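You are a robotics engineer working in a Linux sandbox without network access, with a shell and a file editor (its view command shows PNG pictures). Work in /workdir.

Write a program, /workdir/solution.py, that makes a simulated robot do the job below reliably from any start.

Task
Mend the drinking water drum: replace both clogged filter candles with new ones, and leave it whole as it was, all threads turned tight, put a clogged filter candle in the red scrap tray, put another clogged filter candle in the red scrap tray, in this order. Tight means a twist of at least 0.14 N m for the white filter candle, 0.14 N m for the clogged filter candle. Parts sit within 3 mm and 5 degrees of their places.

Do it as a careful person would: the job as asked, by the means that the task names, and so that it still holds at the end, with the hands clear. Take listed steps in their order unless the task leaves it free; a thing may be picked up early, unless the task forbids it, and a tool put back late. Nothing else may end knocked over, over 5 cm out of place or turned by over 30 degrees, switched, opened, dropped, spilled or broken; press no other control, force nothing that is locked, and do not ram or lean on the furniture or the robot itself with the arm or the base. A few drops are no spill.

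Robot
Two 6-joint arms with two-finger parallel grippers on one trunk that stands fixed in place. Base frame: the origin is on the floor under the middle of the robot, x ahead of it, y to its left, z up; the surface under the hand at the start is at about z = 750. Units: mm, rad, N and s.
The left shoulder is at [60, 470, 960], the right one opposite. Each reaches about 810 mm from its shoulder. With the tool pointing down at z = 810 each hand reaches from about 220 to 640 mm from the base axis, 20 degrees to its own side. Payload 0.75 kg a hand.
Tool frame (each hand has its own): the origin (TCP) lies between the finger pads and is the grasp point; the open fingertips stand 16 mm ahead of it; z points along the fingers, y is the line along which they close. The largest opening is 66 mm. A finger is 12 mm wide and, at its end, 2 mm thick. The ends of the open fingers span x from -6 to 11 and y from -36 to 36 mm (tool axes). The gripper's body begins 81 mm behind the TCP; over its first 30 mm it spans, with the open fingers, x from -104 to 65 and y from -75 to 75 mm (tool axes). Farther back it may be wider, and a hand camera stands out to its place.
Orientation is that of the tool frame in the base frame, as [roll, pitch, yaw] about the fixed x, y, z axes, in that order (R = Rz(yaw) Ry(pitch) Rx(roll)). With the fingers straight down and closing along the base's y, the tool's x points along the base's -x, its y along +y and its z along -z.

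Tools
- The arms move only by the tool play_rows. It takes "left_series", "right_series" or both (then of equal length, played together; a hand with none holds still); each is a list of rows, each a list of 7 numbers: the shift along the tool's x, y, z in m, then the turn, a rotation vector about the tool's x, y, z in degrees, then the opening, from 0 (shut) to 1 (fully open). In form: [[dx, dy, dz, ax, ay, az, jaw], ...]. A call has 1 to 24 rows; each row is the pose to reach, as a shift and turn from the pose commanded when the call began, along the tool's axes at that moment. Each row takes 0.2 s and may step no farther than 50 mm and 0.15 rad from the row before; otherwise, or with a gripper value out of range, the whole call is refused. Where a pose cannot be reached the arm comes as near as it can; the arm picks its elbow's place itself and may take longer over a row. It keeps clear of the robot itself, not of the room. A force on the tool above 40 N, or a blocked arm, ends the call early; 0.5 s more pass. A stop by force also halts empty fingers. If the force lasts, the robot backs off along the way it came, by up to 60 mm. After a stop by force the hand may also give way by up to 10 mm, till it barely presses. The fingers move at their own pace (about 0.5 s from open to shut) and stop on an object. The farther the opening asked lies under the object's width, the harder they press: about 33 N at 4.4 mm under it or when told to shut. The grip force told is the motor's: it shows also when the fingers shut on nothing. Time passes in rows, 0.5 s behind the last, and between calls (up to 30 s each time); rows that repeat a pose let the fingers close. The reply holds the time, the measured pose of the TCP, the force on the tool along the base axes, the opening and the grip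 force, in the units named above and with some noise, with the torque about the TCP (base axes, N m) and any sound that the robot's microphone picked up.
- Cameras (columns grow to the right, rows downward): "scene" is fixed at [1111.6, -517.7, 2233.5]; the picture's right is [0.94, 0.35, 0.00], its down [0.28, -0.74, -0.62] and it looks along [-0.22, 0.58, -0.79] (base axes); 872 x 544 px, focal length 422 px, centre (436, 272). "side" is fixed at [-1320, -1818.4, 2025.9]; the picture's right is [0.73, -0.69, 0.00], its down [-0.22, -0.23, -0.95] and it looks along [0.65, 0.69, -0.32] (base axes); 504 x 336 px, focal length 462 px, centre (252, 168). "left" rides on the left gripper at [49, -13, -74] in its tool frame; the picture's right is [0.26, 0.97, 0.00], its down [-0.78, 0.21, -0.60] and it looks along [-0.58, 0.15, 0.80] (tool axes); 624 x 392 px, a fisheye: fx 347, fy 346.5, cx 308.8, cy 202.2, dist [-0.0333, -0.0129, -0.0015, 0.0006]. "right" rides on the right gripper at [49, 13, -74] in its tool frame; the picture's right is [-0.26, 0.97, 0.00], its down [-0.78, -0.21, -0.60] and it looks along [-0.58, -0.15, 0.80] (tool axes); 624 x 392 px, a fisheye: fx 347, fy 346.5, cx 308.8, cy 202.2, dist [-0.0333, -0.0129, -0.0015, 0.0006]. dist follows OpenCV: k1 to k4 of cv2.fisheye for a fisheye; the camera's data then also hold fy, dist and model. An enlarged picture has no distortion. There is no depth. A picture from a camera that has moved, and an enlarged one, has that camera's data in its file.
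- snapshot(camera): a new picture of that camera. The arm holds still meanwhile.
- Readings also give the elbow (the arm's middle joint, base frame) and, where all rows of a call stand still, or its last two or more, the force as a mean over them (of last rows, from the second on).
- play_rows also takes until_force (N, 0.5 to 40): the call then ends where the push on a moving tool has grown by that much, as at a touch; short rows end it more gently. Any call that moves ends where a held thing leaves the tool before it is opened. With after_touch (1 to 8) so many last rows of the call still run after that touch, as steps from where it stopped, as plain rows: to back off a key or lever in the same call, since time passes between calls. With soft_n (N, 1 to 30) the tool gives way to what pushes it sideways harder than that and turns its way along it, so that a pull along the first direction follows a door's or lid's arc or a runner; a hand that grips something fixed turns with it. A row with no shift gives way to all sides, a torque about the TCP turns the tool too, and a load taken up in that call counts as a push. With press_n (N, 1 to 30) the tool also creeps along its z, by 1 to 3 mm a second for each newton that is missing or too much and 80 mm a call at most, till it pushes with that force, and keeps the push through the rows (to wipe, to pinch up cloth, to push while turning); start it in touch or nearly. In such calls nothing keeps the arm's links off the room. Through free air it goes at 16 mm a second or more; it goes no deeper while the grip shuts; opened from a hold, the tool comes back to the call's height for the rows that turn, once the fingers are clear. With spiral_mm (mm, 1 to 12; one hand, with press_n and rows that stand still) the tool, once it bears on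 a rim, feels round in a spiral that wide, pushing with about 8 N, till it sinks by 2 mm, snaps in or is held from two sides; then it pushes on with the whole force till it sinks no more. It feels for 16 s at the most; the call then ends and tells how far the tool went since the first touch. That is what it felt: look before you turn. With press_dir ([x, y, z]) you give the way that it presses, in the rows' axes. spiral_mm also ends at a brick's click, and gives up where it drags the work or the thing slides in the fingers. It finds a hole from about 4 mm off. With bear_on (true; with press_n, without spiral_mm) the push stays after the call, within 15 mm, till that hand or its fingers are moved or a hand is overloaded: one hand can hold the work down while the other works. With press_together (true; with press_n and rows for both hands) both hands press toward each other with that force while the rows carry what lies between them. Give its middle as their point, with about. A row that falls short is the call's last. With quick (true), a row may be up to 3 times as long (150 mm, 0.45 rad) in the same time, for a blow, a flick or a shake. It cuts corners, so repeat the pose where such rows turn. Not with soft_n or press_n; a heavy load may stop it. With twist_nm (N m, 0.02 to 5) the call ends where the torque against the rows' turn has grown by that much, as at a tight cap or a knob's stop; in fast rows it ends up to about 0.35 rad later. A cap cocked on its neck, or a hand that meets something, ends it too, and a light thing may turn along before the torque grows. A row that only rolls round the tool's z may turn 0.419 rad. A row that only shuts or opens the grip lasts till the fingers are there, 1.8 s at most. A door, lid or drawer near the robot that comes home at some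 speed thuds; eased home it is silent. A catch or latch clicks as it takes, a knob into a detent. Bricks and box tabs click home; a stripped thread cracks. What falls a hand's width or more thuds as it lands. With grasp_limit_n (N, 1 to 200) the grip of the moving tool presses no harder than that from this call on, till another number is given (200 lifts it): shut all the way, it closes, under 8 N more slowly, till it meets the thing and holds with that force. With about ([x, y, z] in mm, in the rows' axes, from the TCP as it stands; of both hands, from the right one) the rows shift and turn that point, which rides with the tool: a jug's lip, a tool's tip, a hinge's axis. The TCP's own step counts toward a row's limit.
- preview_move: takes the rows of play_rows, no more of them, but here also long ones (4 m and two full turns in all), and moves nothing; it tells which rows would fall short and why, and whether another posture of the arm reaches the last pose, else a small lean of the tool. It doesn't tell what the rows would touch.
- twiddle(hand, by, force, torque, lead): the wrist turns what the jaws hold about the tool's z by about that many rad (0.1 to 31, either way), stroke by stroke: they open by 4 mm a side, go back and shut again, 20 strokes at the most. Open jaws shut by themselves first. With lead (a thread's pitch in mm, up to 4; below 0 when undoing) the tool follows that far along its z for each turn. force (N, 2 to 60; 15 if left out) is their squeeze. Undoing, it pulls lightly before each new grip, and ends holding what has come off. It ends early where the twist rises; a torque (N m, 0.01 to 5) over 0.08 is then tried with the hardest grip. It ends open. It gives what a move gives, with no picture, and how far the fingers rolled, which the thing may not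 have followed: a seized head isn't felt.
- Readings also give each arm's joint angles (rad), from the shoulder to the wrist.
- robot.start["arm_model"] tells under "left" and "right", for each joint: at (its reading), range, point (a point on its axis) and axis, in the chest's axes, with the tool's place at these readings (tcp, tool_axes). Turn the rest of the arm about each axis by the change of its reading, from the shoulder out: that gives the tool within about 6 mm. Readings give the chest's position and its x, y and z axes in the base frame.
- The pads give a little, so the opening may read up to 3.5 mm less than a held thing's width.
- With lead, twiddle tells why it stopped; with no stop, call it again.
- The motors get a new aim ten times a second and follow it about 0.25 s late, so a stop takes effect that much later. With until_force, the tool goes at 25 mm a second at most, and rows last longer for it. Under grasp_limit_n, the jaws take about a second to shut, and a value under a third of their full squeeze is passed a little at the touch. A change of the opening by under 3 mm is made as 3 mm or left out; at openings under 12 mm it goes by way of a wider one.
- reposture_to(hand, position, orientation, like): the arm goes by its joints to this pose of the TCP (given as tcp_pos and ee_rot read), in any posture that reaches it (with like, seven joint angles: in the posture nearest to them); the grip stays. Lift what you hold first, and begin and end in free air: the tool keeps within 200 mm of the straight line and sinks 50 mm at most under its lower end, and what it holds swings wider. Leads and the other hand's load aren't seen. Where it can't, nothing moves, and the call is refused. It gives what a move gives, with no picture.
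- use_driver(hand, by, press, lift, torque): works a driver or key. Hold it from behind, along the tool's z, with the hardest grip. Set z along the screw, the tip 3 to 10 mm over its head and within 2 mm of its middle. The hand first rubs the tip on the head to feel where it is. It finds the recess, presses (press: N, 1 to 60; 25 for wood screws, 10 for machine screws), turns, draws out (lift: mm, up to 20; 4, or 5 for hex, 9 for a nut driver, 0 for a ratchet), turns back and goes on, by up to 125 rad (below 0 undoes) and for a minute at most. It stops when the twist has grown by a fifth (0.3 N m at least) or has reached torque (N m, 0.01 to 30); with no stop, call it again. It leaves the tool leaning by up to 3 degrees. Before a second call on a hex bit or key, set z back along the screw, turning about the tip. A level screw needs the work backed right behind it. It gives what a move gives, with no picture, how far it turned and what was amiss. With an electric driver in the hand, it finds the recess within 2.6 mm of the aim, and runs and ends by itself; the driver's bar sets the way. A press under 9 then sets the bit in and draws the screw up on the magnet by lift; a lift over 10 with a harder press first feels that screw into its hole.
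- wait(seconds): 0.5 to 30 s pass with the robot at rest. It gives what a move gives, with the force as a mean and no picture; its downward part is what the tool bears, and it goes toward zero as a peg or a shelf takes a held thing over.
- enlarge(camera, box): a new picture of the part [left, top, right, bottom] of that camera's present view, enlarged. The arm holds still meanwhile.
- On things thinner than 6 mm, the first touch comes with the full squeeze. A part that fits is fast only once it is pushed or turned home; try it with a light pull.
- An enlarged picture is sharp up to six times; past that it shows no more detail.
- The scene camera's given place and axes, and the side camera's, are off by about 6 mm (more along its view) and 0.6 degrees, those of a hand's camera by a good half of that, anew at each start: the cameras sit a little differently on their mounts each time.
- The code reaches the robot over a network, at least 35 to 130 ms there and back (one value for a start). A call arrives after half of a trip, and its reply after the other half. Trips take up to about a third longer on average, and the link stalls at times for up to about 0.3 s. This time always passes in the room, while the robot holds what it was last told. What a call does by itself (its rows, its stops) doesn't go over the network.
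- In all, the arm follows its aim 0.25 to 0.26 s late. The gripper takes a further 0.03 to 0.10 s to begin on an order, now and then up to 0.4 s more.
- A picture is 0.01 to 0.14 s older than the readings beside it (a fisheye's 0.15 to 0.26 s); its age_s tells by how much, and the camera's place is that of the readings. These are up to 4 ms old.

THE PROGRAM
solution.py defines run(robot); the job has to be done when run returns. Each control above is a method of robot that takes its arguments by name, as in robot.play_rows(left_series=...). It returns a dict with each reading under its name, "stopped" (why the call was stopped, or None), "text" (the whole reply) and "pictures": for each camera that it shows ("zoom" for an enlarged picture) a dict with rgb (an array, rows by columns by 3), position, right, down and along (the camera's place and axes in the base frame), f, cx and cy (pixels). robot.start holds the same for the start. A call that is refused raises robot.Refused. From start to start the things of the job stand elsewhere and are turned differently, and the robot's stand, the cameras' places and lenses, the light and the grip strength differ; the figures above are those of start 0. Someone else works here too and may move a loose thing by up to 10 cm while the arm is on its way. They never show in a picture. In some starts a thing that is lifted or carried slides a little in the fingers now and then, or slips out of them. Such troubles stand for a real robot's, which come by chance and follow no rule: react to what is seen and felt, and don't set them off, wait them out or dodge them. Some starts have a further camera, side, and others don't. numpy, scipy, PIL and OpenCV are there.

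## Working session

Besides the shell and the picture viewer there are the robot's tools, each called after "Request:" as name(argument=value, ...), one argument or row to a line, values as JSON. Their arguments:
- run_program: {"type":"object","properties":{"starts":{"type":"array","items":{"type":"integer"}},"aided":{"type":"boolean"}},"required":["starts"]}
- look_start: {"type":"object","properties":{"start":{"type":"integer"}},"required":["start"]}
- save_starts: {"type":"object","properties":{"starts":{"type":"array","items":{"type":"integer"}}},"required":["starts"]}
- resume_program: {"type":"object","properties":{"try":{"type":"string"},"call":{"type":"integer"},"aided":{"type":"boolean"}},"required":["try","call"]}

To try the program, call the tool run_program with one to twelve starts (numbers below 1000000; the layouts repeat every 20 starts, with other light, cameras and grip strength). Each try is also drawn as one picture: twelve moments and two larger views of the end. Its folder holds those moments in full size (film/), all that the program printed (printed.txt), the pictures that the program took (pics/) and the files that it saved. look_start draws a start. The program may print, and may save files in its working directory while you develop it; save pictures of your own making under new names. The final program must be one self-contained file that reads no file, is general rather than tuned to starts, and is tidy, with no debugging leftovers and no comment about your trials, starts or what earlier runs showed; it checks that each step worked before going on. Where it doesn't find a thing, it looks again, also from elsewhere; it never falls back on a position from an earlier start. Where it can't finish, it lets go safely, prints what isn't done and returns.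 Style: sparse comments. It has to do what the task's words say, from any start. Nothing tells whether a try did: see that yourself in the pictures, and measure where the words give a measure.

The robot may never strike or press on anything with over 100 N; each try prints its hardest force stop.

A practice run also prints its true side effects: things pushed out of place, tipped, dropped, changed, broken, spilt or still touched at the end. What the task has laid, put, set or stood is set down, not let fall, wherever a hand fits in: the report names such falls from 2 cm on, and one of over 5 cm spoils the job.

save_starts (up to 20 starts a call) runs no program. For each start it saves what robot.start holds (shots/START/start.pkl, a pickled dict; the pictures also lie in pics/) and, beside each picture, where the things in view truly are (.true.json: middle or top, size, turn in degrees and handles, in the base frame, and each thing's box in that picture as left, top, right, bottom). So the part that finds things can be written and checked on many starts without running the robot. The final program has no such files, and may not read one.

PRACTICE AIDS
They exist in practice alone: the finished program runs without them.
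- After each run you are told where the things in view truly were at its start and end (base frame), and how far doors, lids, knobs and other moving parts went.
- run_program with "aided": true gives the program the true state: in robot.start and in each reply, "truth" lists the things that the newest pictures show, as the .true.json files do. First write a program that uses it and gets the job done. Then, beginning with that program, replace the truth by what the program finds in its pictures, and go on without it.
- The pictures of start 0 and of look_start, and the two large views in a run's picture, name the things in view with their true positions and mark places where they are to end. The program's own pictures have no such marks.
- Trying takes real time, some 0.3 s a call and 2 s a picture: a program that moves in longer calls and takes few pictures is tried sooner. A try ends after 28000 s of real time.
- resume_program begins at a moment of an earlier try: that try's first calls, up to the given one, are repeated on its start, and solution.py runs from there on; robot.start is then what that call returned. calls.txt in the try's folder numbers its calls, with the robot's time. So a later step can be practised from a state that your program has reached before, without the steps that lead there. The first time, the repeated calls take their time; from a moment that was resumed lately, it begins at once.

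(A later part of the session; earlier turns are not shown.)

```bash
cd /workdir; cat src/things.py src/vision.py
```

```text
BOARD = 759.0
PLAIN, BLUE, RED, DARK = range(4)


def box_distance(points, low, high):
    d = np.maximum(low - points, points - high)
    return norm(np.maximum(d, 0), axis=1) + np.minimum(d.max(1), 0)


def tube_distance(points, inner, outer, height):
    return box_distance(np.c_[norm(points[:, :2], axis=1), points[:, 2]], (inner or -outer, 0), (outer, height))


def stroke(points, along, outward, tint):
    """Rows of an outline: a point, the step to the next one, the way outward and the tint inside."""
    return np.c_[points, np.broadcast_to(along, points.shape), np.broadcast_to(outward, points.shape),
                 np.full(len(points), tint)]


def moved(T, outline):
    R = T[:3, :3].T
    return np.c_[apply(T, outline[:, :3]), outline[:, 3:6] @ R, outline[:, 6:9] @ R, outline[:, 9]]


def ring(z, r, tint=PLAIN, slope=(0, 1)):
    angles = np.linspace(0, 2 * np.pi, 240, endpoint=False)
    out = np.c_[np.cos(angles), np.sin(angles), 0 * angles]
    return stroke(r * out + z * Z, np.cross(Z, out) * r * angles[1], slope[0] * Z + slope[1] * out, tint)


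def turned(profile, eye, tint=PLAIN):
    """The outline of a convex turned body with these corners (z, radius), as seen from the eye."""
    corners = np.array([(profile[0][0], 0), *profile, (profile[-1][0], 0)], float)
    normals = unit(np.diff(corners, axis=0)[:, ::-1] * (-1, 1))
    parts = []
    for k, ((z, r), end) in enumerate(zip(corners[1:-1], corners[2:])):
        rim = ring(z, r, tint, normals[k] + normals[k + 1])
        facing = [np.sum(ring(z, r, tint, n)[:, 6:9] * (eye - rim[:, :3]), axis=1) > 0 for n in normals[k:k + 2]]
        parts.append(rim[facing[0] != facing[1]])
        nz, nr = normals[k + 1]
        cosine = (r * nr - nz * (eye[2] - z)) / (nr * norm(eye[:2]) + 1e-9)
        for sign in (1, -1) if abs(cosine) < 1 else ():
            out = heading(bearing(eye) + sign * np.arccos(cosine))
            line = np.linspace(r * out + z * Z, end[1] * out + end[0] * Z, int(norm(end - (z, r))) + 2)
            parts.append(stroke(line[1:], line[1] - line[0], nr * out + nz * Z, tint))
    return np.vstack(parts)


def behind(points, eye, low, high, radius):
    """Which points an upright cylinder hides."""
    d = eye - points
    a, b = np.sort(np.clip((np.array([[low], [high]]) - points[:, 2]) / (d[:, 2] + 1e-9), 0, 1), axis=0)
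    t = np.clip(-np.sum(points[:, :2] * d[:, :2], axis=1) / (np.sum(d[:, :2] ** 2, axis=1) + 1e-9), a, b)
    return (b > a) & (norm(points[:, :2] + t[:, None] * d[:, :2], axis=1) < radius)


def loose(shift, turn, lift=None, spin=None):
    """A spread of so many mm and degrees; along and about the upright they may differ."""
    return np.diag([shift, shift, shift if lift is None else lift, *rad([turn, turn, turn if spin is None else spin])])


class Thing:
    """Its distance, hides and outline work in its own frame T."""

    LEVELS, SPREAD = [BOARD], loose(4, 0.5, 1.5, 2)

    def __init__(self, T):
        self.T, self.lost = T, True

    @property
    def p(self):
        return self.T[:3, 3]

    @property
    def middle(self):
        return apply(self.T, self.MIDDLE)

    def hides(self, points, eye):
        return np.zeros(len(points), bool)

    def resting(self):
        """The nearest pose in which it stands level."""
        height = min(self.LEVELS, key=lambda z: abs(z - self.p[2]))
        return pose((*self.middle[:2], height), rot(bearing(self.T[:3, 0]) * Z))

    def guesses(self, view):
        steps = range(-210, 211, 70)
        return [pose((self.p[0] + x, self.p[1] + y, z), self.resting()[:3, :3])
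                for x, y, z in itertools.product(steps, steps, self.LEVELS)]

    def admits(self, fit):
        return True


class Block(Thing):
    def __init__(self, T, low, high):
        self.T, self.lost, self.low, self.high = T, False, low, high

    def distance(self, points):
        return box_distance(points, self.low, self.high)


class Candle(Thing):
    """Its frame lies on its top, with z toward the stem."""

    LENGTH, GRIP, MIDDLE, SPREAD = 127.0, 45.0, 60.0 * Z, loose(3, 2)
    THREAD, PITCH = 8 * np.pi, 1.75
    BODY = [(0.5, 5.0), (2.5, 14.2), (8.4, 20.9), (17.4, 23.5), (101.5, 23.5)]
    COLLAR = [(101.5, 25.9), (114.5, 25.9)]
    CORES = [(2.7, 9, 14.0), (8.6, 18, 20.7), (17.4, 101.5, 23.3), (102, 114, 25.4)]
    BALLS = np.array([(0, 0, 22, 24), (0, 0, 48, 24), (0, 0, 74, 24), (0, 0, 100, 25), (0, 0, 119, 8)])

    def __init__(self, new):
        super().__init__(np.eye(4))
        self.new, self.name = new, 'new candle' if new else 'clogged candle'
        self.undone = 0.0

    @staticmethod
    def at(middle, azimuth, lean):
        return backed(pose(middle, downward(azimuth, lean)), Candle.MIDDLE[2])

    def distance(self, points):
        return tube_distance(points, 0, 25, self.LENGTH)

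    def hides(self, points, eye):
        return np.any([behind(points, eye, *core) for core in self.CORES], axis=0)

    def outline(self, eye):
        body, foot = turned(self.BODY, eye), ring(*self.BODY[-1], BLUE, (-1, -0.01))
        return np.vstack([body[body[:, 2] < 100.5], foot, turned(self.COLLAR, eye, BLUE)])

    def resting(self):
        return self.T

    def guesses(self, view):
        axes = [downward(0)] + [downward(a, np.pi / 2) for a in rad(np.arange(0, 360, 15))]
        return [backed(pose(p, R), 108) for p in view.blobs(BLUE, BOARD + 24) for R in axes]

    def has_colour(self, view, T):
        colours = view.sample(apply(T, np.outer(range(15, 80, 4), Z))[None])[0][0]
        red, _, blue = colours[np.argsort(-colours.sum(1))[:6]].mean(0) + 5
        return (np.log(red / blue) < 0.45) == self.new

    def admits(self, fit):
        rivals = [t.T for t in fit.view.others if isinstance(t, Candle) and t is not self and not t.lost]
        rivals += [t.T @ T for t in fit.view.others if isinstance(t, Drum) and not t.lost for _, T in t.parts()]
        return (self.has_colour(fit.view, fit.T) and fit.share(BLUE) > 0.3
                and all(norm(apply(T, self.MIDDLE) - apply(fit.T, self.MIDDLE)) > 35 for T in rivals))


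class Lid(Thing):
    name = 'lid'
    RADIUS, EDGE, GRIP, MIDDLE, LEVELS = 114.0, 11.2, 31.0, 10.0 * Z, [BOARD, BOARD + 150]
    SPREAD = loose(4, 1.5, 2, 2)
    KNOB = [(31.9, 15.6), (42.4, 15.6), (43.9, 14.0)]
    BALLS = np.c_[ring(8, RADIUS - 8)[::10, :3], np.full(24, 8)]

    def distance(self, points):
        return np.minimum(tube_distance(points, 0, self.RADIUS, 22), tube_distance(points, 0, 16, 44))

    def hides(self, points, eye):
        return behind(points, eye, 0, self.EDGE - 1, self.RADIUS - 2) | behind(points, eye, 9, 20, 60)

    def outline(self, eye):
        return np.vstack([ring(self.EDGE, self.RADIUS), turned(self.KNOB, eye, DARK)])

    def admits(self, fit):
        return fit.share(DARK) > 0.4


class Drum(Thing):
    name = 'drum'
    RADIUS, BORE, HEIGHT, FLOOR, GRIP, MIDDLE = 113.3, 108.5, 158.0, 26.0, Candle.GRIP, 158.0 * Z

    def __init__(self, T, candles):
        super().__init__(T)
        self.candles = list(candles)

    def seat(self, k):
        """The pose of the candle in a socket; for an empty one, of a candle that is screwed home."""
        candle = self.candles[k]
        rise = np.clip(candle.undone, 0, candle.THREAD) / (2 * np.pi) * candle.PITCH if candle else 0
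        return pose((100 * k - 50, 0, 153.5 + rise), downward(0))

    def parts(self):
        return [(candle, self.seat(k)) for k, candle in enumerate(self.candles) if candle]

    def distance(self, points):
        return np.min([tube_distance(points, self.BORE, self.RADIUS, self.HEIGHT),
                       tube_distance(points, 0, self.RADIUS, self.FLOOR),
                       *(candle.distance(apply(inv(T), points)) for candle, T in self.parts())], axis=0)

    def hides(self, points, eye):
        d = eye - points
        mouth = points + d * ((self.HEIGHT - points[:, 2]) / d[:, 2])[:, None]
        inside = norm(points[:, :2], axis=1) < self.BORE - 1
        hidden = np.where(inside, (points[:, 2] < self.HEIGHT) & (norm(mouth[:, :2], axis=1) > self.BORE - 1),
                          behind(points, eye, 0, self.HEIGHT - 0.5, self.RADIUS))
        for candle, T in self.parts():
            hidden |= candle.hides(apply(inv(T), points), apply(inv(T), eye))
        return hidden

    def outline(self, eye):
        candles = [moved(T, candle.outline(apply(inv(T), eye))) for candle, T in self.parts()]
        return np.vstack([ring(self.HEIGHT, self.RADIUS), ring(self.HEIGHT, self.BORE), *candles])

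    def guesses(self, view):
        places = view.scan(self, super().guesses(view))[:2]
        alike = all(self.candles) and self.candles[0].new == self.candles[1].new
        return [T @ pose(R=rot(a * Z)) for T in places for a in rad(np.arange(-84, 90 if alike else 276, 6))]

    def admits(self, fit):
        return fit.share(BLUE) > 0.25 and all(candle.has_colour(fit.view, fit.T @ T) for candle, T in self.parts())


class Tray(Thing):
    name = 'red scrap tray'
    HALF, HEIGHT, FLOOR, MIDDLE = np.array([84.4, 108.3]), 55.0, 4.0, 55.0 * Z

    def distance(self, points):
        wall = abs(box_distance(points[:, :2], 2 - self.HALF, self.HALF - 2)) - 2
        return box_distance(np.c_[wall, points[:, 2]], (-200, -200), (0, self.HEIGHT))

    def outline(self, eye):
        parts = []
        for out in (X, Y, -X, -Y):
            along, side = np.cross(Z, out), out * np.r_[self.HALF, 0]
            half = abs(along[:2]) @ self.HALF - 22
            height, outward = (3, out - Z) if (eye - side) @ out > 0 else (self.HEIGHT, out + Z)
            parts.append(stroke(side + height * Z + np.outer(np.arange(-half, half), along), along, outward, RED))
        return np.vstack(parts)

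    def guesses(self, view):
        spots = view.blobs(RED, BOARD + 30)[:3]
        return super().guesses(view) + [pose(p - 30 * Z, rot(a * Z)) for p in spots for a in rad(np.arange(-90, 90, 10))]


def camera_pose(picture):
    axes = np.c_[picture['right'], picture['down'], picture['along']]
    return pose(picture['position'], Rotation.from_matrix(axes).as_matrix())


class View:
    """A picture, the place that it was taken from, and what is in the way."""

    def __init__(self, picture, T, screens=(), others=()):
        self.lens, self.T, self.others = picture, T, others
        self.rgb = cv2.GaussianBlur(picture['rgb'].astype(np.float32), (0, 0), 0.9)
        self.open = np.pad(np.ones(np.subtract(self.rgb.shape[:2], 8), np.uint8), 4)
        for points in screens:
            cv2.fillConvexPoly(self.open, cv2.convexHull(self.pixels(points).astype(np.int32)), 0)

    @property
    def eye(self):
        return self.T[:3, 3]

    def bend(self, angle):
        """How far from the picture's centre a ray falls, in focal lengths."""
        if self.lens.get('model') != 'fisheye':
            return np.tan(np.minimum(angle, 1.5))
        return angle * np.polyval([*self.lens['dist'][::-1], 1], np.minimum(angle, 1.3) ** 2)

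    def pixels(self, points):
        p, lens = apply(inv(self.T), points), self.lens
        r = norm(p[..., :2], axis=-1, keepdims=True) + 1e-9
        spot = p[..., :2] / r * self.bend(np.arctan2(r, p[..., 2:]))
        return spot * (lens['f'], lens.get('fy', lens['f'])) + (lens['cx'], lens['cy'])

    def rays(self, pixels):
        lens, angles = self.lens, np.linspace(0, 1.3, 200)
        spot = (np.asarray(pixels, float) - (lens['cx'], lens['cy'])) / (lens['f'], lens.get('fy', lens['f']))
        angle = np.interp(norm(spot, axis=-1, keepdims=True), self.bend(angles), angles)
        return np.concatenate([unit(spot) * np.sin(angle), np.cos(angle)], axis=-1) @ self.T[:3, :3].T

    def sample(self, points):
        """The colours at a grid of points, and which of them are in sight."""
        at = self.pixels(points).astype(np.float32)
        return (cv2.remap(self.rgb, at, None, cv2.INTER_LINEAR, borderMode=cv2.BORDER_REPLICATE),
                cv2.remap(self.open, at, None, cv2.INTER_NEAREST) > 0)

    def spot(self, pixel, height):
        ray = self.rays(pixel)
        return self.eye + ray * (height - self.eye[2]) / min(ray[2], -0.1)

    def blobs(self, tint, height):
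        """Where the largest patches of a tint lie, if they are at this height."""
        mask = (tinted(self.rgb, tint) > 0.5) * self.open
        _, _, stats, centres = cv2.connectedComponentsWithStats(cv2.dilate(mask, np.ones((7, 7))))
        return [self.spot(centres[k], height) for k in np.argsort(-stats[:, 4])[:8] if k and stats[k, 4] > 90]

    def outline(self, thing, T, whole=False):
        """Evenly spread points of a thing's outline in sight, a pixel's step outward at each, and the tints."""
        eye = apply(inv(T), self.eye)
        rows = thing.outline(eye)
        rows = moved(T, rows[~thing.hides(rows[:, :3], eye)])
        for other in () if whole else self.others:
            if other is not thing and not other.lost:
                back = inv(other.T)
                rows = rows[~other.hides(apply(back, rows[:, :3]), apply(back, self.eye))]
        ray = rows[:, :3] - self.eye
        pixel = norm(ray, axis=1, keepdims=True) / self.lens['f']
        across = np.cross(rows[:, 3:6], unit(ray)) / pixel
        keep = np.diff(np.floor(np.cumsum(norm(across, axis=1)) / 5), prepend=0) > 0
        keep &= whole | self.sample(np.r_[rows[:, :3], [self.eye]][None])[1][0, :-1]
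        across = unit(across) * np.sign(np.sum(across * rows[:, 6:9], axis=1, keepdims=True)) * pixel
        return rows[keep, :3], across[keep], rows[keep, 9]

    def edges(self, points, steps, tints, reach):
        """How clear an edge there is at each pixel across an outline, and its exact place."""
        s = np.arange(-reach - 3, reach + 4)
        aside = unit(np.cross(steps, points - self.eye)) * norm(steps, axis=1, keepdims=True)
        lines = points[:, None] + s[:, None] * steps[:, None]
        (a, _), (b, seen), (c, _) = (self.sample(lines + k * aside[:, None]) for k in (-1.5, 0, 1.5))
        line = (a + b + c) / 3
        slope = norm(line[:, 4:-2] - line[:, 2:-4], axis=2)
        skew = norm(a - c, axis=2)[:, 3:-3] * 2 / 3
        contrast = np.maximum(slope - skew, 0) / (line[:, 3:-3].mean(2) + 70)
        clear = contrast ** 2 / (contrast ** 2 + 0.06 ** 2) * seen[:, 3:-3]
        for tint in (BLUE, RED):
            shade = tinted(line, tint)
            rise = np.maximum(shade[:, 1:-5], shade[:, :-6]) - np.minimum(shade[:, 5:-1], shade[:, 6:])
            clear[tints == tint] *= np.clip(0.3 + rise * 1.5, 0.3, 1)[tints == tint]
        before, after = np.roll(slope, 1, axis=1), np.roll(slope, -1, axis=1)
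        clear[(slope <= before) | (slope < after)] = 0
        clear[:, [0, -1]] = 0
        return clear, s[3:-3] + np.clip((before - after) / (2 * (before + after - 2 * slope) - 1e-6), -0.5, 0.5)

    def match(self, thing, T, spread):
        """Fits a thing's outline near a pose; the columns of spread are its likely errors."""
        middle = pose(thing.MIDDLE)
        prior, x, fit = T @ middle, np.zeros(spread.shape[1]), Fit(self, thing, T)
        for widths in ((5, 3, 2, 1.3), (3, 2, 1.3), (1.3, 1)):
            points, steps, tints = self.outline(thing, fit.T)
            if len(points) < 12:
                return Fit(self, thing, T)
            normals = steps / np.sum(steps ** 2, axis=1, keepdims=True)
            J = np.c_[normals, np.cross(points - apply(fit.T, thing.MIDDLE), normals)]
            A, rows = J @ spread, np.arange(len(points))
            reach = int(np.clip(3 * norm(A, axis=1).max(), 10, 70)) if widths[0] == 5 else 12
            clear, place = self.edges(points, steps, tints, reach)
            tries = np.random.default_rng(0).normal(size=(2000 if widths[0] == 5 else 1, len(x))) * 1.3
            tries[0] = 0
            for width in widths:
                mass, pull = (gaussian_filter1d(v, width, mode='constant') * width * 2.5 for v in (clear, clear * place))
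                for _ in range(3):
                    at = np.clip(np.rint(tries @ A.T).astype(int) + reach, 0, 2 * reach)
                    score = np.minimum(mass[rows, at], 1).sum(1) - np.sum((x + tries) ** 2, axis=1)
                    best = np.argsort(-score)[:60]
                    m, p = mass[rows, at[best]] + 1e-9, pull[rows, at[best]]
                    weight = m / (m + 0.3) / 2
                    H = (A.T * weight[:, None]) @ A + np.eye(len(x))
                    tries = np.linalg.solve(H, ((weight * p / m) @ A - x)[..., None])[..., 0]
            x = x + tries[0]
            hits = np.minimum(m[0] * 1.2, 1)
            fit = Fit(self, thing, nudged(prior, spread @ x) @ inv(middle), J.T * weight[0] @ J, hits, tints)
        return fit

    def track(self, thing, T, spread):
        """A fit near a pose, or farther off where that is clearly better."""
        fit = self.match(thing, T, spread)
        if fit.support < 0.72:
            far = self.match(thing, self.match(thing, T, 3 * spread).T, spread)
            if far.support > fit.support + 0.08:
                return far
        return fit

    def scan(self, thing, guesses, radius=40):
        """The likeliest poses of a thing within a level shift of some guesses."""
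        slopes = cv2.Sobel(self.rgb, -1, 1, 0) + 1j * cv2.Sobel(self.rgb, -1, 0, 1)
        grain = np.sum(slopes ** 2, 2) / (np.sum(abs(slopes) ** 2, 2) + (0.2 * (self.rgb.mean(2) + 70)) ** 2) * self.open
        grain = cv2.GaussianBlur(np.dstack([grain.real, grain.imag]).astype(np.float32), (0, 0), 2.5)
        found = []
        for T in guesses:
            points, steps, _ = self.outline(thing, T, whole=True)
            if len(points) < 12:
                continue
            points, steps = (v[::len(points) // 50 + 1] for v in (points, steps))
            across = (self.pixels(points + steps) - self.pixels(points)) @ (1, 1j)
            step = max(norm(steps, axis=1).mean() * 4, radius / 20)
            line = np.arange(-radius, radius + step, step)
            shifts = np.array(list(itertools.product(line, line, [0])))
            seen = cv2.remap(grain, self.pixels(points + shifts[:, None]).astype(np.float32), None, cv2.INTER_LINEAR)
            score = np.mean((seen @ (1, 1j) * np.exp(-2j * np.angle(across))).real, axis=1)
            found.append((score.max(), shifted(T, shifts[score.argmax()])))
        best = []
        for _, T in sorted(found, key=lambda f: -f[0]):
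            if len(best) < 8 and all(norm(gap(T, B) * [1, 1, 0.3, 60, 60, 60]) > 15 for B in best):
                best.append(T)
        return best

    def find(self, thing, guesses, radius=40):
        """The best fit of a thing around some guesses, or None."""
        fits = [self.match(thing, T, loose(6, 3)) for T in self.scan(thing, guesses, radius)]
        return max((f for f in fits if f.sure and thing.admits(f)), key=lambda f: f.hits.sum() * f.support, default=None)


class Fit:
    def __init__(self, view, thing, T, information=np.zeros((6, 6)), hits=np.zeros(0), tints=np.zeros(0)):
        self.view, self.thing, self.T = view, thing, T
        self.information, self.hits, self.tints = information, hits, tints
        self.support = hits.sum() / (len(hits) + 8)
        self.sure = self.support > 0.5

    def share(self, tint):
        return self.hits[self.tints == tint].sum() / (np.sum(self.tints == tint) + 2)


def tinted(rgb, tint):
    """How surely colours are of a tint, from 0 to 1."""
    r, g, b = np.moveaxis(np.log(rgb + 25), -1, 0)
    if tint == BLUE:
        return np.clip((b - r - 0.15) / 0.3, 0, 1)
    return np.clip((r - g - 1.5 * np.maximum(g - b, 0) - 0.15) / 0.3, 0, 1)
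```

```bash
cd /workdir; cat src/room.py src/survey.py src/main.py src/dev.py
```

```text
class Room:
    """What the arms have to keep clear of, and ways that do so."""

    PARKED = np.array([0.3, -0.45, 1.4, 0, 1.5, 0])

    def __init__(self, robot):
        self.robot = robot
        self.arms = self.left, self.right = Arm(self, 'left'), Arm(self, 'right')
        self.fixtures = [Block(np.eye(4), (-300, -700, 0), (200, 700, 835))]
        self.fixtures += [Block(pose(arm.chain.shoulder), (-100, -70, -200), (70, 70, 40)) for arm in self.arms]
        self.furniture = [Block(np.eye(4), (200, -900, 0), (1500, 900, 1000))]
        self.things = []
        self.dice, self.failures = np.random.default_rng(0), 0

    def holder(self, thing):
        return next((arm for arm in self.arms if arm.held is thing), None)

    def other(self, arm):
        return self.right if arm is self.left else self.left

    def placed(self):
        """The loose things, the held ones at their present places."""
        for arm in self.arms:
            if arm.held:
                arm.held.T = arm.T @ arm.hold
        return list(self.things)

    def check_loads(self):
        for arm in self.arms:
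            if arm.held and arm.width < arm.held.GRIP - 14:
                thing, arm.held = arm.held, None
                thing.T, thing.lost = arm.T @ arm.hold, True
                thing.T[2, 3] += BOARD + 25 - thing.middle[2]
                raise Trouble(f'the {thing.name} slipped out of the {arm.side} hand')

    def distances(self, points, skip=()):
        things = [t for t in self.fixtures + self.furniture + self.things if t not in skip and not self.holder(t)]
        return np.min([t.distance(apply(inv(t.T), points)) for t in things], axis=0)

    def gaps(self, arm, postures, skip=()):
        """How far each of an arm's balls is from anything, in each of these postures."""
        centres, radii = zip(*map(arm.balls, postures))
        points = np.vstack(centres)
        d = np.minimum(points[:, 2] - BOARD, self.distances(points, skip))
        other = self.other(arm)
        if other not in skip:
            centres, sizes = other.balls(other.q)
            d = np.minimum(d, (norm(points[:, None] - centres, axis=2) - sizes).min(1))
        return d.reshape(len(postures), -1) - radii

    def rate(self, arm, poses, skip=(), least=-3):
        """The cost of going straight through these poses, and the posture to begin with."""
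        stretch, first = min(arm.chain.stretch(T) for T in poses), arm.solve(poses[0])
        path = [first]
        for T in poses[1:]:
            if path[-1] is not None:
                path += arm.line(T, 60, path[-1]) or [None]
        if stretch < 6 or path[-1] is None:
            return np.inf, None
        bend = min(q[4] for q in path)
        limit = min(abs(q - arm.offset - arm.chain.limits).min() for q in path)
        gaps = self.gaps(arm, path, skip).min(0)
        if bend < 0.2 or limit < 0.05 or gaps.min() < least:
            return np.inf, None
        cost = 2 * np.sum(np.maximum(1 - gaps / 25, 0) ** 2) + 3 * max(1 - stretch / 40, 0) ** 2
        cost += 3 * max(1 - bend / 0.7, 0) ** 2 + max(1 - limit / 0.3, 0)
        return cost + 0.25 * abs(first[3]) + 0.05 * norm(first - arm.q), first

    def whim(self):
        """A random cost, so that a step that has failed is tried another way."""
        return self.dice.random() * self.failures

    def choose(self, arm, options, skip=(), least=-3):
        """The best of some (cost, poses): the first posture and the poses."""
        found = []
        for cost, poses in sorted(((cost + self.whim(), poses) for cost, poses in options), key=lambda o: o[0]):
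            if len(found) >= 80 or any(cost >= total for total, _, _ in found):
                break
            extra, q = self.rate(arm, poses, skip, least)
            if q is not None:
                found.append((cost + extra, q, poses))
        if not found:
            raise OutOfReach(f'the {arm.side} hand has no room or reach')
        return min(found, key=lambda f: f[0])[1:]

    def go(self, arm, q):
        """Takes an arm to a posture, by way of raised ones where something is in between."""
        def slack(route):
            """The clearance beyond what is wanted, which is less close to the two ends."""
            path = np.vstack([np.linspace(a, b, int(abs(b - a).max() / 0.06) + 2) for a, b in zip([start] + route, route)])
            tcp, gaps = np.array([arm.chain.fk(v)[:3, 3] for v in path]), self.gaps(arm, path).min(1)
            wanted = np.minimum(*(gaps[k] - 3 + 0.3 * norm(tcp - tcp[k], axis=1) for k in (0, -1)))
            return np.min(gaps - np.minimum(wanted, 30))

        def raised(q, by):
            return np.clip(q - [0, by, 0, 0, 0, 0], *(arm.chain.limits + arm.offset + [[0.1], [-0.1]]))

        def drawn(q, by):
            return (arm.line(backed(arm.chain.fk(q), by * 250), 200, q) or [])[-1:]

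        start, routes = arm.q, [[q]]
        for by in (0.12, 0.25, 0.45):
            firsts, lasts = ([[], [raised(v, by)], drawn(v, by)] for v in (start, q))
            middles = [[], [raised((start + q) / 2, by)]]
            routes += [a + b + c + [q] for a, b, c in itertools.product(firsts, middles, lasts) if a or b or c]
        route = next((r for r in sorted(routes, key=len) if slack(r) >= 0), None) or max(routes, key=slack)
        if slack(route) < -15:
            raise Trouble(f'the {arm.side} hand has no free way')
        for posture in route:
            if abs(posture - arm.q).max() > 0.008:
                arm.sweep(posture)

    def park(self, arm):
        if abs(arm.q - self.PARKED).max() > 0.15:
            self.go(arm, self.PARKED)


def calibrate(arms, fits):
    """Finds the arms' errors and the places of standing things that agree best with the pictures.

    Returns how badly each fit agrees with them.
    """
    things = list(dict.fromkeys(fit.thing for fit in fits))
    views = list(dict.fromkeys(fit.view for fit in fits))
    standing, weights = loose(100, 0.1, 0.7, 20), []
    for fit in fits:
        lever = np.eye(6)
        lever[:3, 3:] = np.cross(np.eye(3), apply(fit.T, fit.thing.MIDDLE) - fit.view.eye).T
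        noise = lever @ loose(1.2, 0.2)
        values, vectors = np.linalg.eigh(fit.information @ np.linalg.inv(np.eye(6) + noise @ noise.T @ fit.information))
        weights.append(np.sqrt(np.maximum(values, 0))[:, None] * vectors.T)
    seen = [inv(fit.view.T) @ fit.T @ pose(fit.thing.MIDDLE) for fit in fits]

    def unpack(x):
        places = {t: nudged(t.resting(), standing @ d) for t, d in zip(things, x[30:].reshape(-1, 6))}
        return dict(zip(arms, x[:30].reshape(2, 15) * Arm.ERROR)), places

    def misfits(x):
        errors, places = unpack(x)
        back = {view: view.T @ inv(view.arm.camera(view.joints, errors[view.arm])) for view in views}
        return np.array([w @ gap(f.view.T @ T, back[f.view] @ places[f.thing] @ pose(f.thing.MIDDLE))
                         for f, T, w in zip(fits, seen, weights)])

    x = np.r_[np.ravel([arm.error / Arm.ERROR for arm in arms]), np.zeros(6 * len(things))]
    for tolerance in (1e4, 300, 100, 30, 15):
        r = misfits(x)
        J = np.array([(misfits(x + 1e-3 * e) - r).ravel() * 1e3 for e in np.eye(len(x))])
        trust = np.repeat(1 / (1 + np.sum(r ** 2, axis=1) / tolerance), 6)
        x = x - np.linalg.solve(J * trust @ J.T + np.eye(len(x)), J * trust @ r.ravel() + x)
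    r = np.sum(misfits(x) ** 2, axis=1)
    errors, places = unpack(x)
    for arm in arms:
        arm.correct(errors[arm])
    for thing in things:
        thing.T = places[thing]
    return r


class Bench(Room):
    """The things of the job, and the ways to find them and keep them in sight."""

    HELD = loose(3, 2.5)

    def __init__(self, robot):
        super().__init__(robot)
        self.new, self.clogged = ([Candle(new), Candle(new)] for new in (True, False))
        self.lid = Lid(pose((self.left.chain.shoulder[0] + 400, 250, BOARD + 150)))
        self.tray = Tray(pose((self.right.chain.shoulder[0] + 400, -250, BOARD)))
        self.drum = Drum(np.eye(4), self.clogged)
        self.things = [self.lid, self.tray, self.drum, *self.new]
        self.board, self.calibrated = np.eye(4), False

    def track(self, view, thing, spread=None):
        """Brings a thing's pose up to date with a view; tells whether it was seen."""
        arm = self.holder(thing)
        if spread is None:
            spread = self.HELD if arm else thing.SPREAD
        fit = view.track(thing, thing.T if arm else thing.resting(), spread)
        if arm and not fit.sure:
            slides = itertools.product(range(-24, 25, 8), range(-24, 25, 8), rad(range(-30, 31, 10)))
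            fit = view.find(thing, [arm.T @ pose((x, 0, z), rot(a * Y)) @ arm.hold for x, z, a in slides], 0) or fit
        if fit.sure:
            thing.T = fit.T
            if arm:
                arm.hold = inv(arm.T) @ fit.T
        return fit.sure

    def see(self, arm, *things, spread=None):
        view = arm.look()
        for thing in things:
            if not self.track(view, thing, spread):
                thing.lost = not self.holder(thing)
                raise Trouble(f'the {thing.name} was not seen at its place')

    def look_at(self, arm, thing, distance, aside=(0, 0, 0), swing=0.0):
        point, options = thing.middle + aside, []
        for lean, turn, roll in itertools.product((0.15, 0.4, 0.65, 0.9), (0, -0.5, 0.5), (0, -1, 1)):
            T = arm.aim(point, distance, downward(arm.azimuth(point) + swing + turn, lean, roll))
            if arm.solve(T) is not None:
                options.append((lean + 0.3 * abs(turn) + 0.2 * abs(roll) + 4 * arm.hidden(thing, T), [T]))
        self.go(arm, self.choose(arm, options, least=30)[0])
        return arm.look()

    def seek(self, thing, view=None, distance=330):
        """Searches a view for a thing, then looks for it from more and more places, with either empty hand."""
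        spots = [((0, 0, 0), 0), ((0, 0, 0), 0.9)] + [(200 * heading(a), 0) for a in rad([90, -90, 0, 180])]
        arms = sorted((arm for arm in self.arms if not arm.held), key=lambda arm: norm(thing.p - arm.chain.shoulder))
        fit = view and view.find(thing, thing.guesses(view))
        for arm, (aside, swing) in itertools.product(arms, spots):
            if fit:
                break
            self.park(self.other(arm))
            with contextlib.suppress(OutOfReach):
                view = self.look_at(arm, thing, distance + 70 * any(aside), aside, swing)
                fit = view.find(thing, thing.guesses(view))
        if not fit:
            raise Trouble(f'the {thing.name} cannot be found')
        thing.T, thing.lost = fit.T, False
        if self.calibrated:
            self.track(fit.view, thing)
        return fit

    def viewpoints(self, arm, point, count=6):
        """Postures that look at a point and differ as much as they can."""
        postures = []
        for _ in range(4000):
            distance, lean, azimuth, roll = self.dice.uniform((230, 0, -np.pi, -np.pi), (330, 0.8, np.pi, np.pi))
            T = arm.aim(point, distance, downward(azimuth, lean, roll))
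            q = arm.solve(T, 0.15)
            if q is not None and q[4] > 0.4 and abs(q[3]) < 1.6 and arm.chain.stretch(T) > 15:
                postures += [q] * int(self.gaps(arm, [q]).min() > 60)
            if len(postures) >= 80:
                break
        chosen = postures[:1]
        while len(chosen) < min(count, len(postures)):
            chosen.append(max(postures, key=lambda q: min(norm((q - c) * [2, 2, 2, 1, 1.5, 0.6]) for c in chosen)))
        return sorted(chosen, key=lambda q: q[5])

    def lay_out(self):
        """Places the board by its candle holder, with the leaflet that stands on it."""
        self.new.sort(key=lambda candle: candle.p[1])
        a, b = (candle.middle for candle in self.new)
        self.board = pose((*(a + b)[:2] / 2, BOARD), rot((bearing(b - a) - np.pi / 2) * Z))
        self.furniture = [Block(self.board, (-35, -80, 0), (35, 80, 16)),
                          Block(self.board @ pose((314, 0, 0), rot(rad(30) * Y)), (0, 74, -200), (200, 494, 305))]
        self.drum.T = pose((*self.lid.p[:2], BOARD), self.board[:3, :3] @ rot(np.pi / 2 * Z))

    def survey(self):
        """Finds the things, and learns the arms' errors from views of them."""
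        for thing in self.things:
            thing.lost = True
        fits = [self.seek(self.lid, distance=400), self.seek(self.tray, distance=400)]
        for candle in self.new:
            candle.T = Candle.at(self.tray.middle - 100 * X, 0, 0)
            fits.append(self.seek(candle, fits[-1].view, 400))
        for candle in self.new:
            candle.T = Candle.at((*candle.middle[:2], BOARD + 71), 0, 0)
        self.lay_out()
        views = list(dict.fromkeys(fit.view for fit in fits))
        for arm, near, far, point in ((self.right, self.tray, self.lid, self.tray.middle - 40 * X),
                                      (self.left, self.lid, self.tray, self.lid.middle)):
            self.park(self.other(arm))
            shots = []
            for q in self.viewpoints(arm, point):
                self.go(arm, q)
                shots.append((arm.look(), near))
            with contextlib.suppress(OutOfReach):
                shots.append((self.look_at(arm, far, 400), far))
            views += [view for view, _ in shots]
            fits += filter(None, (view.find(t, [shifted(t.resting(), h * Z) for h in (-15, 0, 15)], 80) for view, t in shots))
        for _ in range(2):
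            calibrate(self.arms, fits)
            for view in views:
                view.T = view.arm.camera(view.joints, view.arm.error)
            fits = [view.match(t, t.T, loose(3, 0.7)) for view in views for t in (self.lid, self.tray, *self.new)]
            fits = [fit for fit in fits if fit.sure]
        agreeing = [fit for fit, misfit in zip(fits, calibrate(self.arms, fits)) if misfit < 30]
        for arm in self.arms:
            if len({fit.view for fit in agreeing if fit.view.arm is arm}) < 6:
                raise Trouble(f'the views of the {arm.side} hand do not agree')
        self.lay_out()
        self.calibrated = True


def run(robot):
    job = Job(robot)
    steps = [('find the things', job.survey), ('take the lid off', job.open_drum), ('find the sockets', job.find_sockets)]
    for k, which in enumerate(('far', 'near')):
        steps += [(f'unscrew the {which} clogged candle', job.take_out, k),
                  ('lay it aside', job.lay_aside, job.clogged[k]),
                  (f'screw a new candle tight into the {which} socket', job.fit, k)]
    steps += [('put the lid back', job.close_drum),
              ('put a clogged candle in the tray', job.scrap, job.clogged[1]),
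              ('put the other one in the tray', job.scrap, job.clogged[0]),
              ('take the hands clear', job.clear)]
    for k, (_, *step) in enumerate(steps):
        if not job.attempt(*step):
            job.let_go()
            print('Not done:', '; '.join(name for name, *_ in steps[k:]))
            return
    print('Done.')


import pickle, time, os, sys, traceback, copy
np.set_printoptions(precision=2,suppress=True,linewidth=200)
LOG=[]; OUT=open(os.environ.get('DEVLOG','log.txt'),'w'); DEV=dict(job=None,truth=[],t=0); EVENTS=[]
def say(*a):
    print(*a,file=OUT,flush=True)
def tag(t):
    j=DEV['job']
    return t.name.split()[0]+str((j.new if t.new else j.clogged).index(t)) if isinstance(t,Candle) else t.name.split()[-1]
def state():
    j=DEV['job']
    if not j: return {}
    return dict(arms={a.side:dict(q=a.q.copy(),raw=a.raw.copy(),slack=a.slack.copy(),command=a.command.copy(),error=a.error.copy(),hold=a.hold,held=a.held and tag(a.held),width=a.width,jaw=a.jaw,lag=a.lag.copy()) for a in j.arms},
        things={tag(t):(t.T.copy(),t.lost) for t in j.things},sockets=[c and (tag(c),c.undone) for c in j.drum.candles])
class Spy:
    def __init__(s,r): s.r=r; s.start=r.start; s.Refused=r.Refused; s.n=0
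    def __getattr__(s,name):
        def call(**kw):
            who=[f.name for f in traceback.extract_stack()[-12:-1] if f.name not in('play','follow','sweep','<genexpr>','wrapped','attempt','run','plain_run','<module>','_attempt')]
            try: r=getattr(s.r,name)(**kw)
            except s.Refused as e:
                say('REFUSED',name,e); raise
            s.n+=1; DEV['t']=r.get('t',DEV['t'])
            LOG.append(dict(n=s.n,name=name,kw=kw,r=r,who=who,**state()))
            side=kw.get('hand') or ('left' if 'left_series' in kw else 'right' if 'right_series' in kw else None)
            if side and side+'_tcp_pos' in r:
                extra=[l for l in r['text'].split('\n') if not l.startswith(('t:','left_','right_','chest','left joints','right joints'))]
                say(f"#{s.n} t{DEV['t']} {'.'.join(who[-2:])} {side[0]}",len(kw.get(side+'_series',[])),r[side+'_tcp_pos'],'q',np.array(r[side+'_joint angles'])[[0,1,3,4,5,6]],'F',r[side+'_force'],'tw',round(float(np.dot(r[side+'_ft_torque'],Rotation.from_euler('xyz',r[side+'_ee_rot']).as_matrix()[:,2])),2),'w',r[side+'_gripper_width'],*extra)
            else:
                DEV['truth']=r.get('truth',[])
                say(f"#{s.n} SNAP",kw.get('camera','')[:1],'.'.join(who[-3:-1]),*[f"{o['name'][:4] if o['name']!='filter drum' else 'DRUM'}{[int(v) for v in o['centre']]}y{int(o['yaw'])}t{o['tilt']}".replace(' ','') for o in DEV['truth'] if 'centre' in o and 'board' not in o['name']])
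            return r
        return call
def versus(t,T):
    name,z={Lid:('drum lid',21.2),Drum:('filter drum',79),Tray:('red scrap tray',27)}.get(type(t)) or ('white filter candle' if t.new else 'clogged filter candle',63.5)
    c=apply(T,z*Z); o=[np.array(o['centre']) for o in DEV['truth'] if o['name']==name]
    tilt=np.degrees(np.arccos(min(1,abs(T[2,2]))))
    return f"{c.round(1)} tilt {tilt:.1f}"+(f" yaw {np.degrees(bearing(T[:3,0])):.1f}" if type(t) in(Drum,Tray) else '')+(f" err {(c-min(o,key=lambda p:norm(p-c))).round(1)}" if o else '')
def wrap(cls,name,after):
    f=getattr(cls,name)
    def wrapped(*a,**k):
        r=f(*a,**k); after(r,*a,**k); return r
    setattr(cls,name,wrapped)
def _tracked(fit,view,t,T,spread):
    EVENTS.append(dict(n=len(LOG),kind='track',tag=tag(t),prior=T,spread=spread,T=fit.T,support=fit.support,cam=view.T))
    say('     track',tag(t),f'{fit.support:.2f}/{len(fit.hits)}',versus(t,fit.T),'moved',(apply(fit.T,t.MIDDLE)-apply(T,t.MIDDLE)).round(1),'' if fit.sure else 'UNSURE')
def _found(fit,view,t,*a):
    EVENTS.append(dict(n=len(LOG),kind='find',tag=tag(t),T=fit and fit.T,support=fit and fit.support,cam=view.T))
    say('     find',tag(t),fit and f'{fit.support:.2f}/{len(fit.hits)} '+versus(t,fit.T))
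wrap(View,'track',_tracked); wrap(View,'find',_found)
wrap(Job,'__init__',lambda r,s,robot:DEV.update(job=s))
wrap(Job,'gauge',lambda r,*a:say('     gauge',np.round(r,1)))
wrap(Job,'turn',lambda r,s,c,*a,**k:say('     turn',r,'undone',round(s.drum.candles[c].undone,2)))
wrap(Job,'snug',lambda r,s,c:say('     snug',r,'undone',round(s.drum.candles[c].undone,2)))
wrap(Job,'lid_lean',lambda r,*a:say('     lean',np.degrees(r[:2]).round(1)))
wrap(Job,'choose',lambda r,s,a,*b,**k:say('     plan',r[0].round(2),r[1][-1][:3,3].round(),r[1][-1][:3,2].round(2)))
wrap(Job,'survey',lambda r,s:[say('   ERR',np.degrees(a.error[:6]),a.error[6:9],np.degrees(a.error[9:12]),a.error[12:]) for a in s.arms]+[say('   AT',tag(t),t.middle.round(1)) for t in s.things])
_cal=calibrate
def calibrate(arms,fits):
    r=_cal(arms,fits); say('     calibrate',len(fits),'median',np.median(r).round(1),'bad',int((r>30).sum())); return r
_att=Job.attempt
def _attempt(s,step,*a):
    def logged(*a):
        say(f"== {step.__name__} {[tag(v) if isinstance(v,Thing) else v for v in a]} try {s.failures} t{DEV['t']}")
        try: step(*a)
        except Trouble as e:
            say('!! TROUBLE',e,[f.name for f in traceback.extract_tb(e.__traceback__)][1:]); DEV['troubles']=DEV.get('troubles',0)+1
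            if DEV['troubles']>DEV.get('most',9): raise RuntimeError('too many troubles')
            raise
    return _att(s,logged,*a)
Job.attempt=_attempt
plain_run=run
def run(robot):
    t0=time.time()
    try: plain_run(Spy(robot))
    except Exception:
        say(traceback.format_exc()); print(traceback.format_exc()[-300:])
    finally:
        say('END t',DEV['t'],'real',round(time.time()-t0),'cpu',round(time.process_time()))
        if 'DEVLOG' not in os.environ: pickle.dump((robot.start,LOG,EVENTS),open('log.pkl','wb'))
```

```bash
cd /workdir; cat w/fake.py; ls w runs
```

```text
# kinematic stand-in with made-up vision: python fake.py START [slip_at_call]; log in w/fake_START.txt
import pickle,numpy as np,json,glob,sys,os
n=int(sys.argv[1]); os.environ['DEVLOG']=f'/workdir/w/fake_{n}.txt'
exec(open('/workdir/solution.py').read())
opt=dict(a.split('=') for a in sys.argv[2:])
class Fake:
    class Refused(Exception): pass
    def __init__(s):
        s.start=pickle.load(open(f'/workdir/shots/{n}/start.pkl','rb')); s.t=0; s.n=0
        D=[o for f in glob.glob(f'/workdir/shots/{n}/pics/*scene.true.json') for o in json.load(open(f))['things'] if o['name']=='drum lid'][0]['centre']; D=np.r_[D[:2],759.]
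        s.W=dict(lid=pose(D+150*Z),drum=pose(D,rot(np.pi/2*Z)),tray=pose(D+[43,-485,0]),new0=pose(D+[-95,-535,131],downward(0)),new1=pose(D+[-95,-445,131],downward(0)))
        s.sock={'clogged0':[0,0.],'clogged1':[1,0.]}; s.sync()
        s.c={k:Chain(s.start,k) for k in ('left','right')}; s.q={k:np.array(s.start[k+'_joint angles'])[s.c[k].live] for k in s.c}; s.w=dict(left=66,right=66); s.h={}; s.tw=0; s.least=(99,)
    def sync(s):
        for c,(k,u) in s.sock.items(): s.W[c]=s.W['drum']@pose((100*k-50,0,153.5+min(u,8*np.pi)/2/np.pi*1.75),downward(0))
    def reply(s,stopped=None):
        s.n+=1
        if str(s.n) in opt:
            what=opt[str(s.n)].split(',')
            if what[0]=='slip':
                for k,(c,_) in list(s.h.items()):
                    if c not in s.sock:
                        p=s.W[c][:3,3]; del s.h[k]; s.w[k]=0; s.W[c]=pose((p[0],p[1],759)) if c=='lid' else Candle.at((p[0]+float(what[1]),p[1]+float(what[2]),784),float(what[3]),np.pi/2); say('FAKE slip',c)
            else: s.W[what[0]]=shifted(s.W[what[0]],[float(what[1]),float(what[2]),0]); s.sync(); say('FAKE moved',what)
        r=dict(stopped=stopped,text='',t=round(s.t,1),truth=[],pictures={})
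        for k in s.c:
            q=np.zeros(7); q[s.c[k].live]=s.q[k]
            r.update({k+'_joint angles':list(q),k+'_tcp_pos':list(s.c[k].fk(s.q[k])[:3,3].round(1).tolist()),k+'_ee_rot':Rotation.from_matrix(s.c[k].fk(s.q[k])[:3,:3]).as_euler('xyz'),k+'_force':[0,0,0],k+'_ft_torque':[0,0,s.tw],k+'_gripper_width':s.w[k]})
        return r
    def to(s,k,q):
        q0=s.q[k]; s.q[k]=q; T=s.c[k].fk(q); s.tw=0
        j=DEV['job']; a=j.arms[k=='right']; g=j.gaps(a,[q+a.offset],[] if j.calibrated else j.furniture).min()
        if g<-7: say('FAKE close',k,round(g))
        if k in s.h:
            c,H=s.h[k]
            if c in s.sock:
                kk,u=s.sock[c]; d=(T@H)[:3,3]-s.W[c][:3,3]
                if u>8*np.pi and d[2]>6: del s.sock[c]
                else:
                    if abs(q-q0)[:5].max()<1e-4:
                        s.sock[c][1]=max(0,u+q[5]-q0[5])
                        if s.sock[c][1]==0: s.tw=.45
                    elif norm(d[:2])>3.9: s.W['drum']=shifted(s.W['drum'],d*[1,1,0])
                    s.sync(); return
            s.W[c]=T@H
            if c=='lid':
                floor=909 if norm((s.W[c]-s.W['drum'])[:2,3])<100 else 759; s.W[c][2,3]=max(s.W[c][2,3],floor)
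            elif c[:3]=='new':
                for kk in (0,1):
                    d=apply(inv(s.W['drum'])@s.W[c],127*Z)-[100*kk-50,0,26.5]
                    if norm(d[:2])<3 and d[2]<7: s.sock[c]=[kk,8*np.pi]; s.sync(); s.h[k]=c,inv(T)@s.W[c]
    def play_rows(s,left_series=None,right_series=None,**kw):
        k='left' if left_series else 'right'; rows=left_series or right_series; T0=s.c[k].fk(s.q[k]); last=np.eye(4); assert len(rows)<=24; s.t+=0.6
        for r in rows:
            D=pose(np.array(r[:3])*1000,rot(np.radians(r[3:6]))); d=gap(last,D); last=D; s.t+=.2
            assert norm(d[:3])<=50 and norm(d[3:])<=(0.419 if norm(d[:5])<1e-6 else 0.15),d
            s.to(k,s.c[k].ik(T0@D))
            if s.tw and 'twist_nm' in kw: return s.reply('twist')
        jaw=rows[-1][6]; T=s.c[k].fk(s.q[k])
        if jaw>.5: s.w[k]=66*jaw; s.h.pop(k,None)
        elif s.w[k]>50:
            s.w[k]=0
            for c,W in s.W.items():
                p=apply(inv(W),T[:3,3])
                if c=='lid' and norm(p-37*Z)<15 or c[-1] in '01' and norm(p[:2])<9 and 10<p[2]<100: s.h[k]=c,inv(T)@W; s.w[k]=31 if c=='lid' else 45
        return s.reply()
    def reposture_to(s,hand,position,orientation,like):
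        q=np.array(like)[s.c[hand].live]; s.t+=0.8+abs(q-s.q[hand]).max()/1.4
        for v in np.linspace(s.q[hand],q,6)[1:]: s.to(hand,v)
        return s.reply()
    def snapshot(s,camera):
        p=dict(s.start['pictures'][camera]); c=s.c[camera]
        T=s.c[camera].fk(s.q[camera])@inv(c.fk(np.array(s.start[camera+'_joint angles'])[c.live]))@camera_pose(p)
        p.update(position=T[:3,3],right=T[:3,0],down=T[:3,1],along=T[:3,2]); return dict(s.reply(),pictures={camera:p})
F=Fake(); DEV['most']=int(opt.get('most',9))
def match(v,t,T,spread):
    W=F.W[tag(t)]
    if isinstance(t,(Lid,Candle)): W=W@pose(R=rot(bearing(W[:3,:2].T@T[:3,0])*Z))
    P,S,tints=v.outline(t,W); d=gap(T@pose(t.MIDDLE),W@pose(t.MIDDLE))
    if len(P)<20 or abs(d/np.diag(spread)).max()>5: return Fit(v,t,T)
    N=S/np.sum(S**2,1,keepdims=True); J=np.c_[N,np.cross(P-apply(W,t.MIDDLE),N)]
    if isinstance(t,(Lid,Candle)): pass
    return Fit(v,t,W,J.T@J*.3,np.full(len(P),.8),tints)
View.match=match; View.scan=lambda v,t,g,radius=40:[F.W[tag(t)] if isinstance(t,(Candle,Drum)) else pose(F.W[tag(t)][:3,3],t.resting()[:3,:3])]; View.blobs=lambda *a:[]
Candle.admits=lambda s,f:f.share(BLUE)>.3
_init=Arm.__init__
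def init(s,*a): _init(s,*a); s.lag*=0
Arm.__init__=init; Arm.SLACK=Arm.SLACK*0; Arm.STIFFNESS=1e5
run(F)
print(n,'t',round(F.t),'calls',F.n,F.sock,{k:apply(inv(F.W['drum' if k=='lid' else 'tray'])@F.W[k],60*Z).round().tolist() for k in ('lid','clogged0','clogged1')})
runs:
002_start6
003_start0
004_start2
004_start8
005_start2
005_start8
006_start8
007_start8
008_start8
009_start6
010_start8
011_start2
011_start8
012_start0
012_start1
012_start10
012_start11
012_start12
012_start19
012_start2
012_start4
012_start5
012_start7
012_start8
012_start9
013_start0
013_start1
013_start10
013_start19
013_start2
013_start8

w:
a.txt
a1.py
a2.py
a3.py
b.txt
big.py
cal.pkl
drift.py
err0.pkl
err1.pkl
err10.pkl
err11.pkl
err12.pkl
err19.pkl
err2.pkl
err4.pkl
err5.pkl
err7.pkl
err8.pkl
err9.pkl
fake.py
fake_0.txt
fake_1.txt
fake_10.txt
fake_12.txt
fake_15.txt
fake_19.txt
fake_7.txt
g.py
l.sh
lane.py
lane2.py
lib.py
log.pkl
log.txt
mont.py
o.png
o1.png
o_005_start2.png
o_005_start8.png
r.py
scenes0.png
scenes1.png
t.sh
t1.py
t10.py
t11.py
t12.py
t13.py
t14.py
t15.py
t16.py
t17.py
t18.py
t19.py
t2.py
t20.py
t21.py
t22.py
t23.py
t24.py
t25.py
t26.py
t27.py
t3.py
t4.py
t5.py
t6.py
t7.py
t8.py
t9.py
v.py
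```

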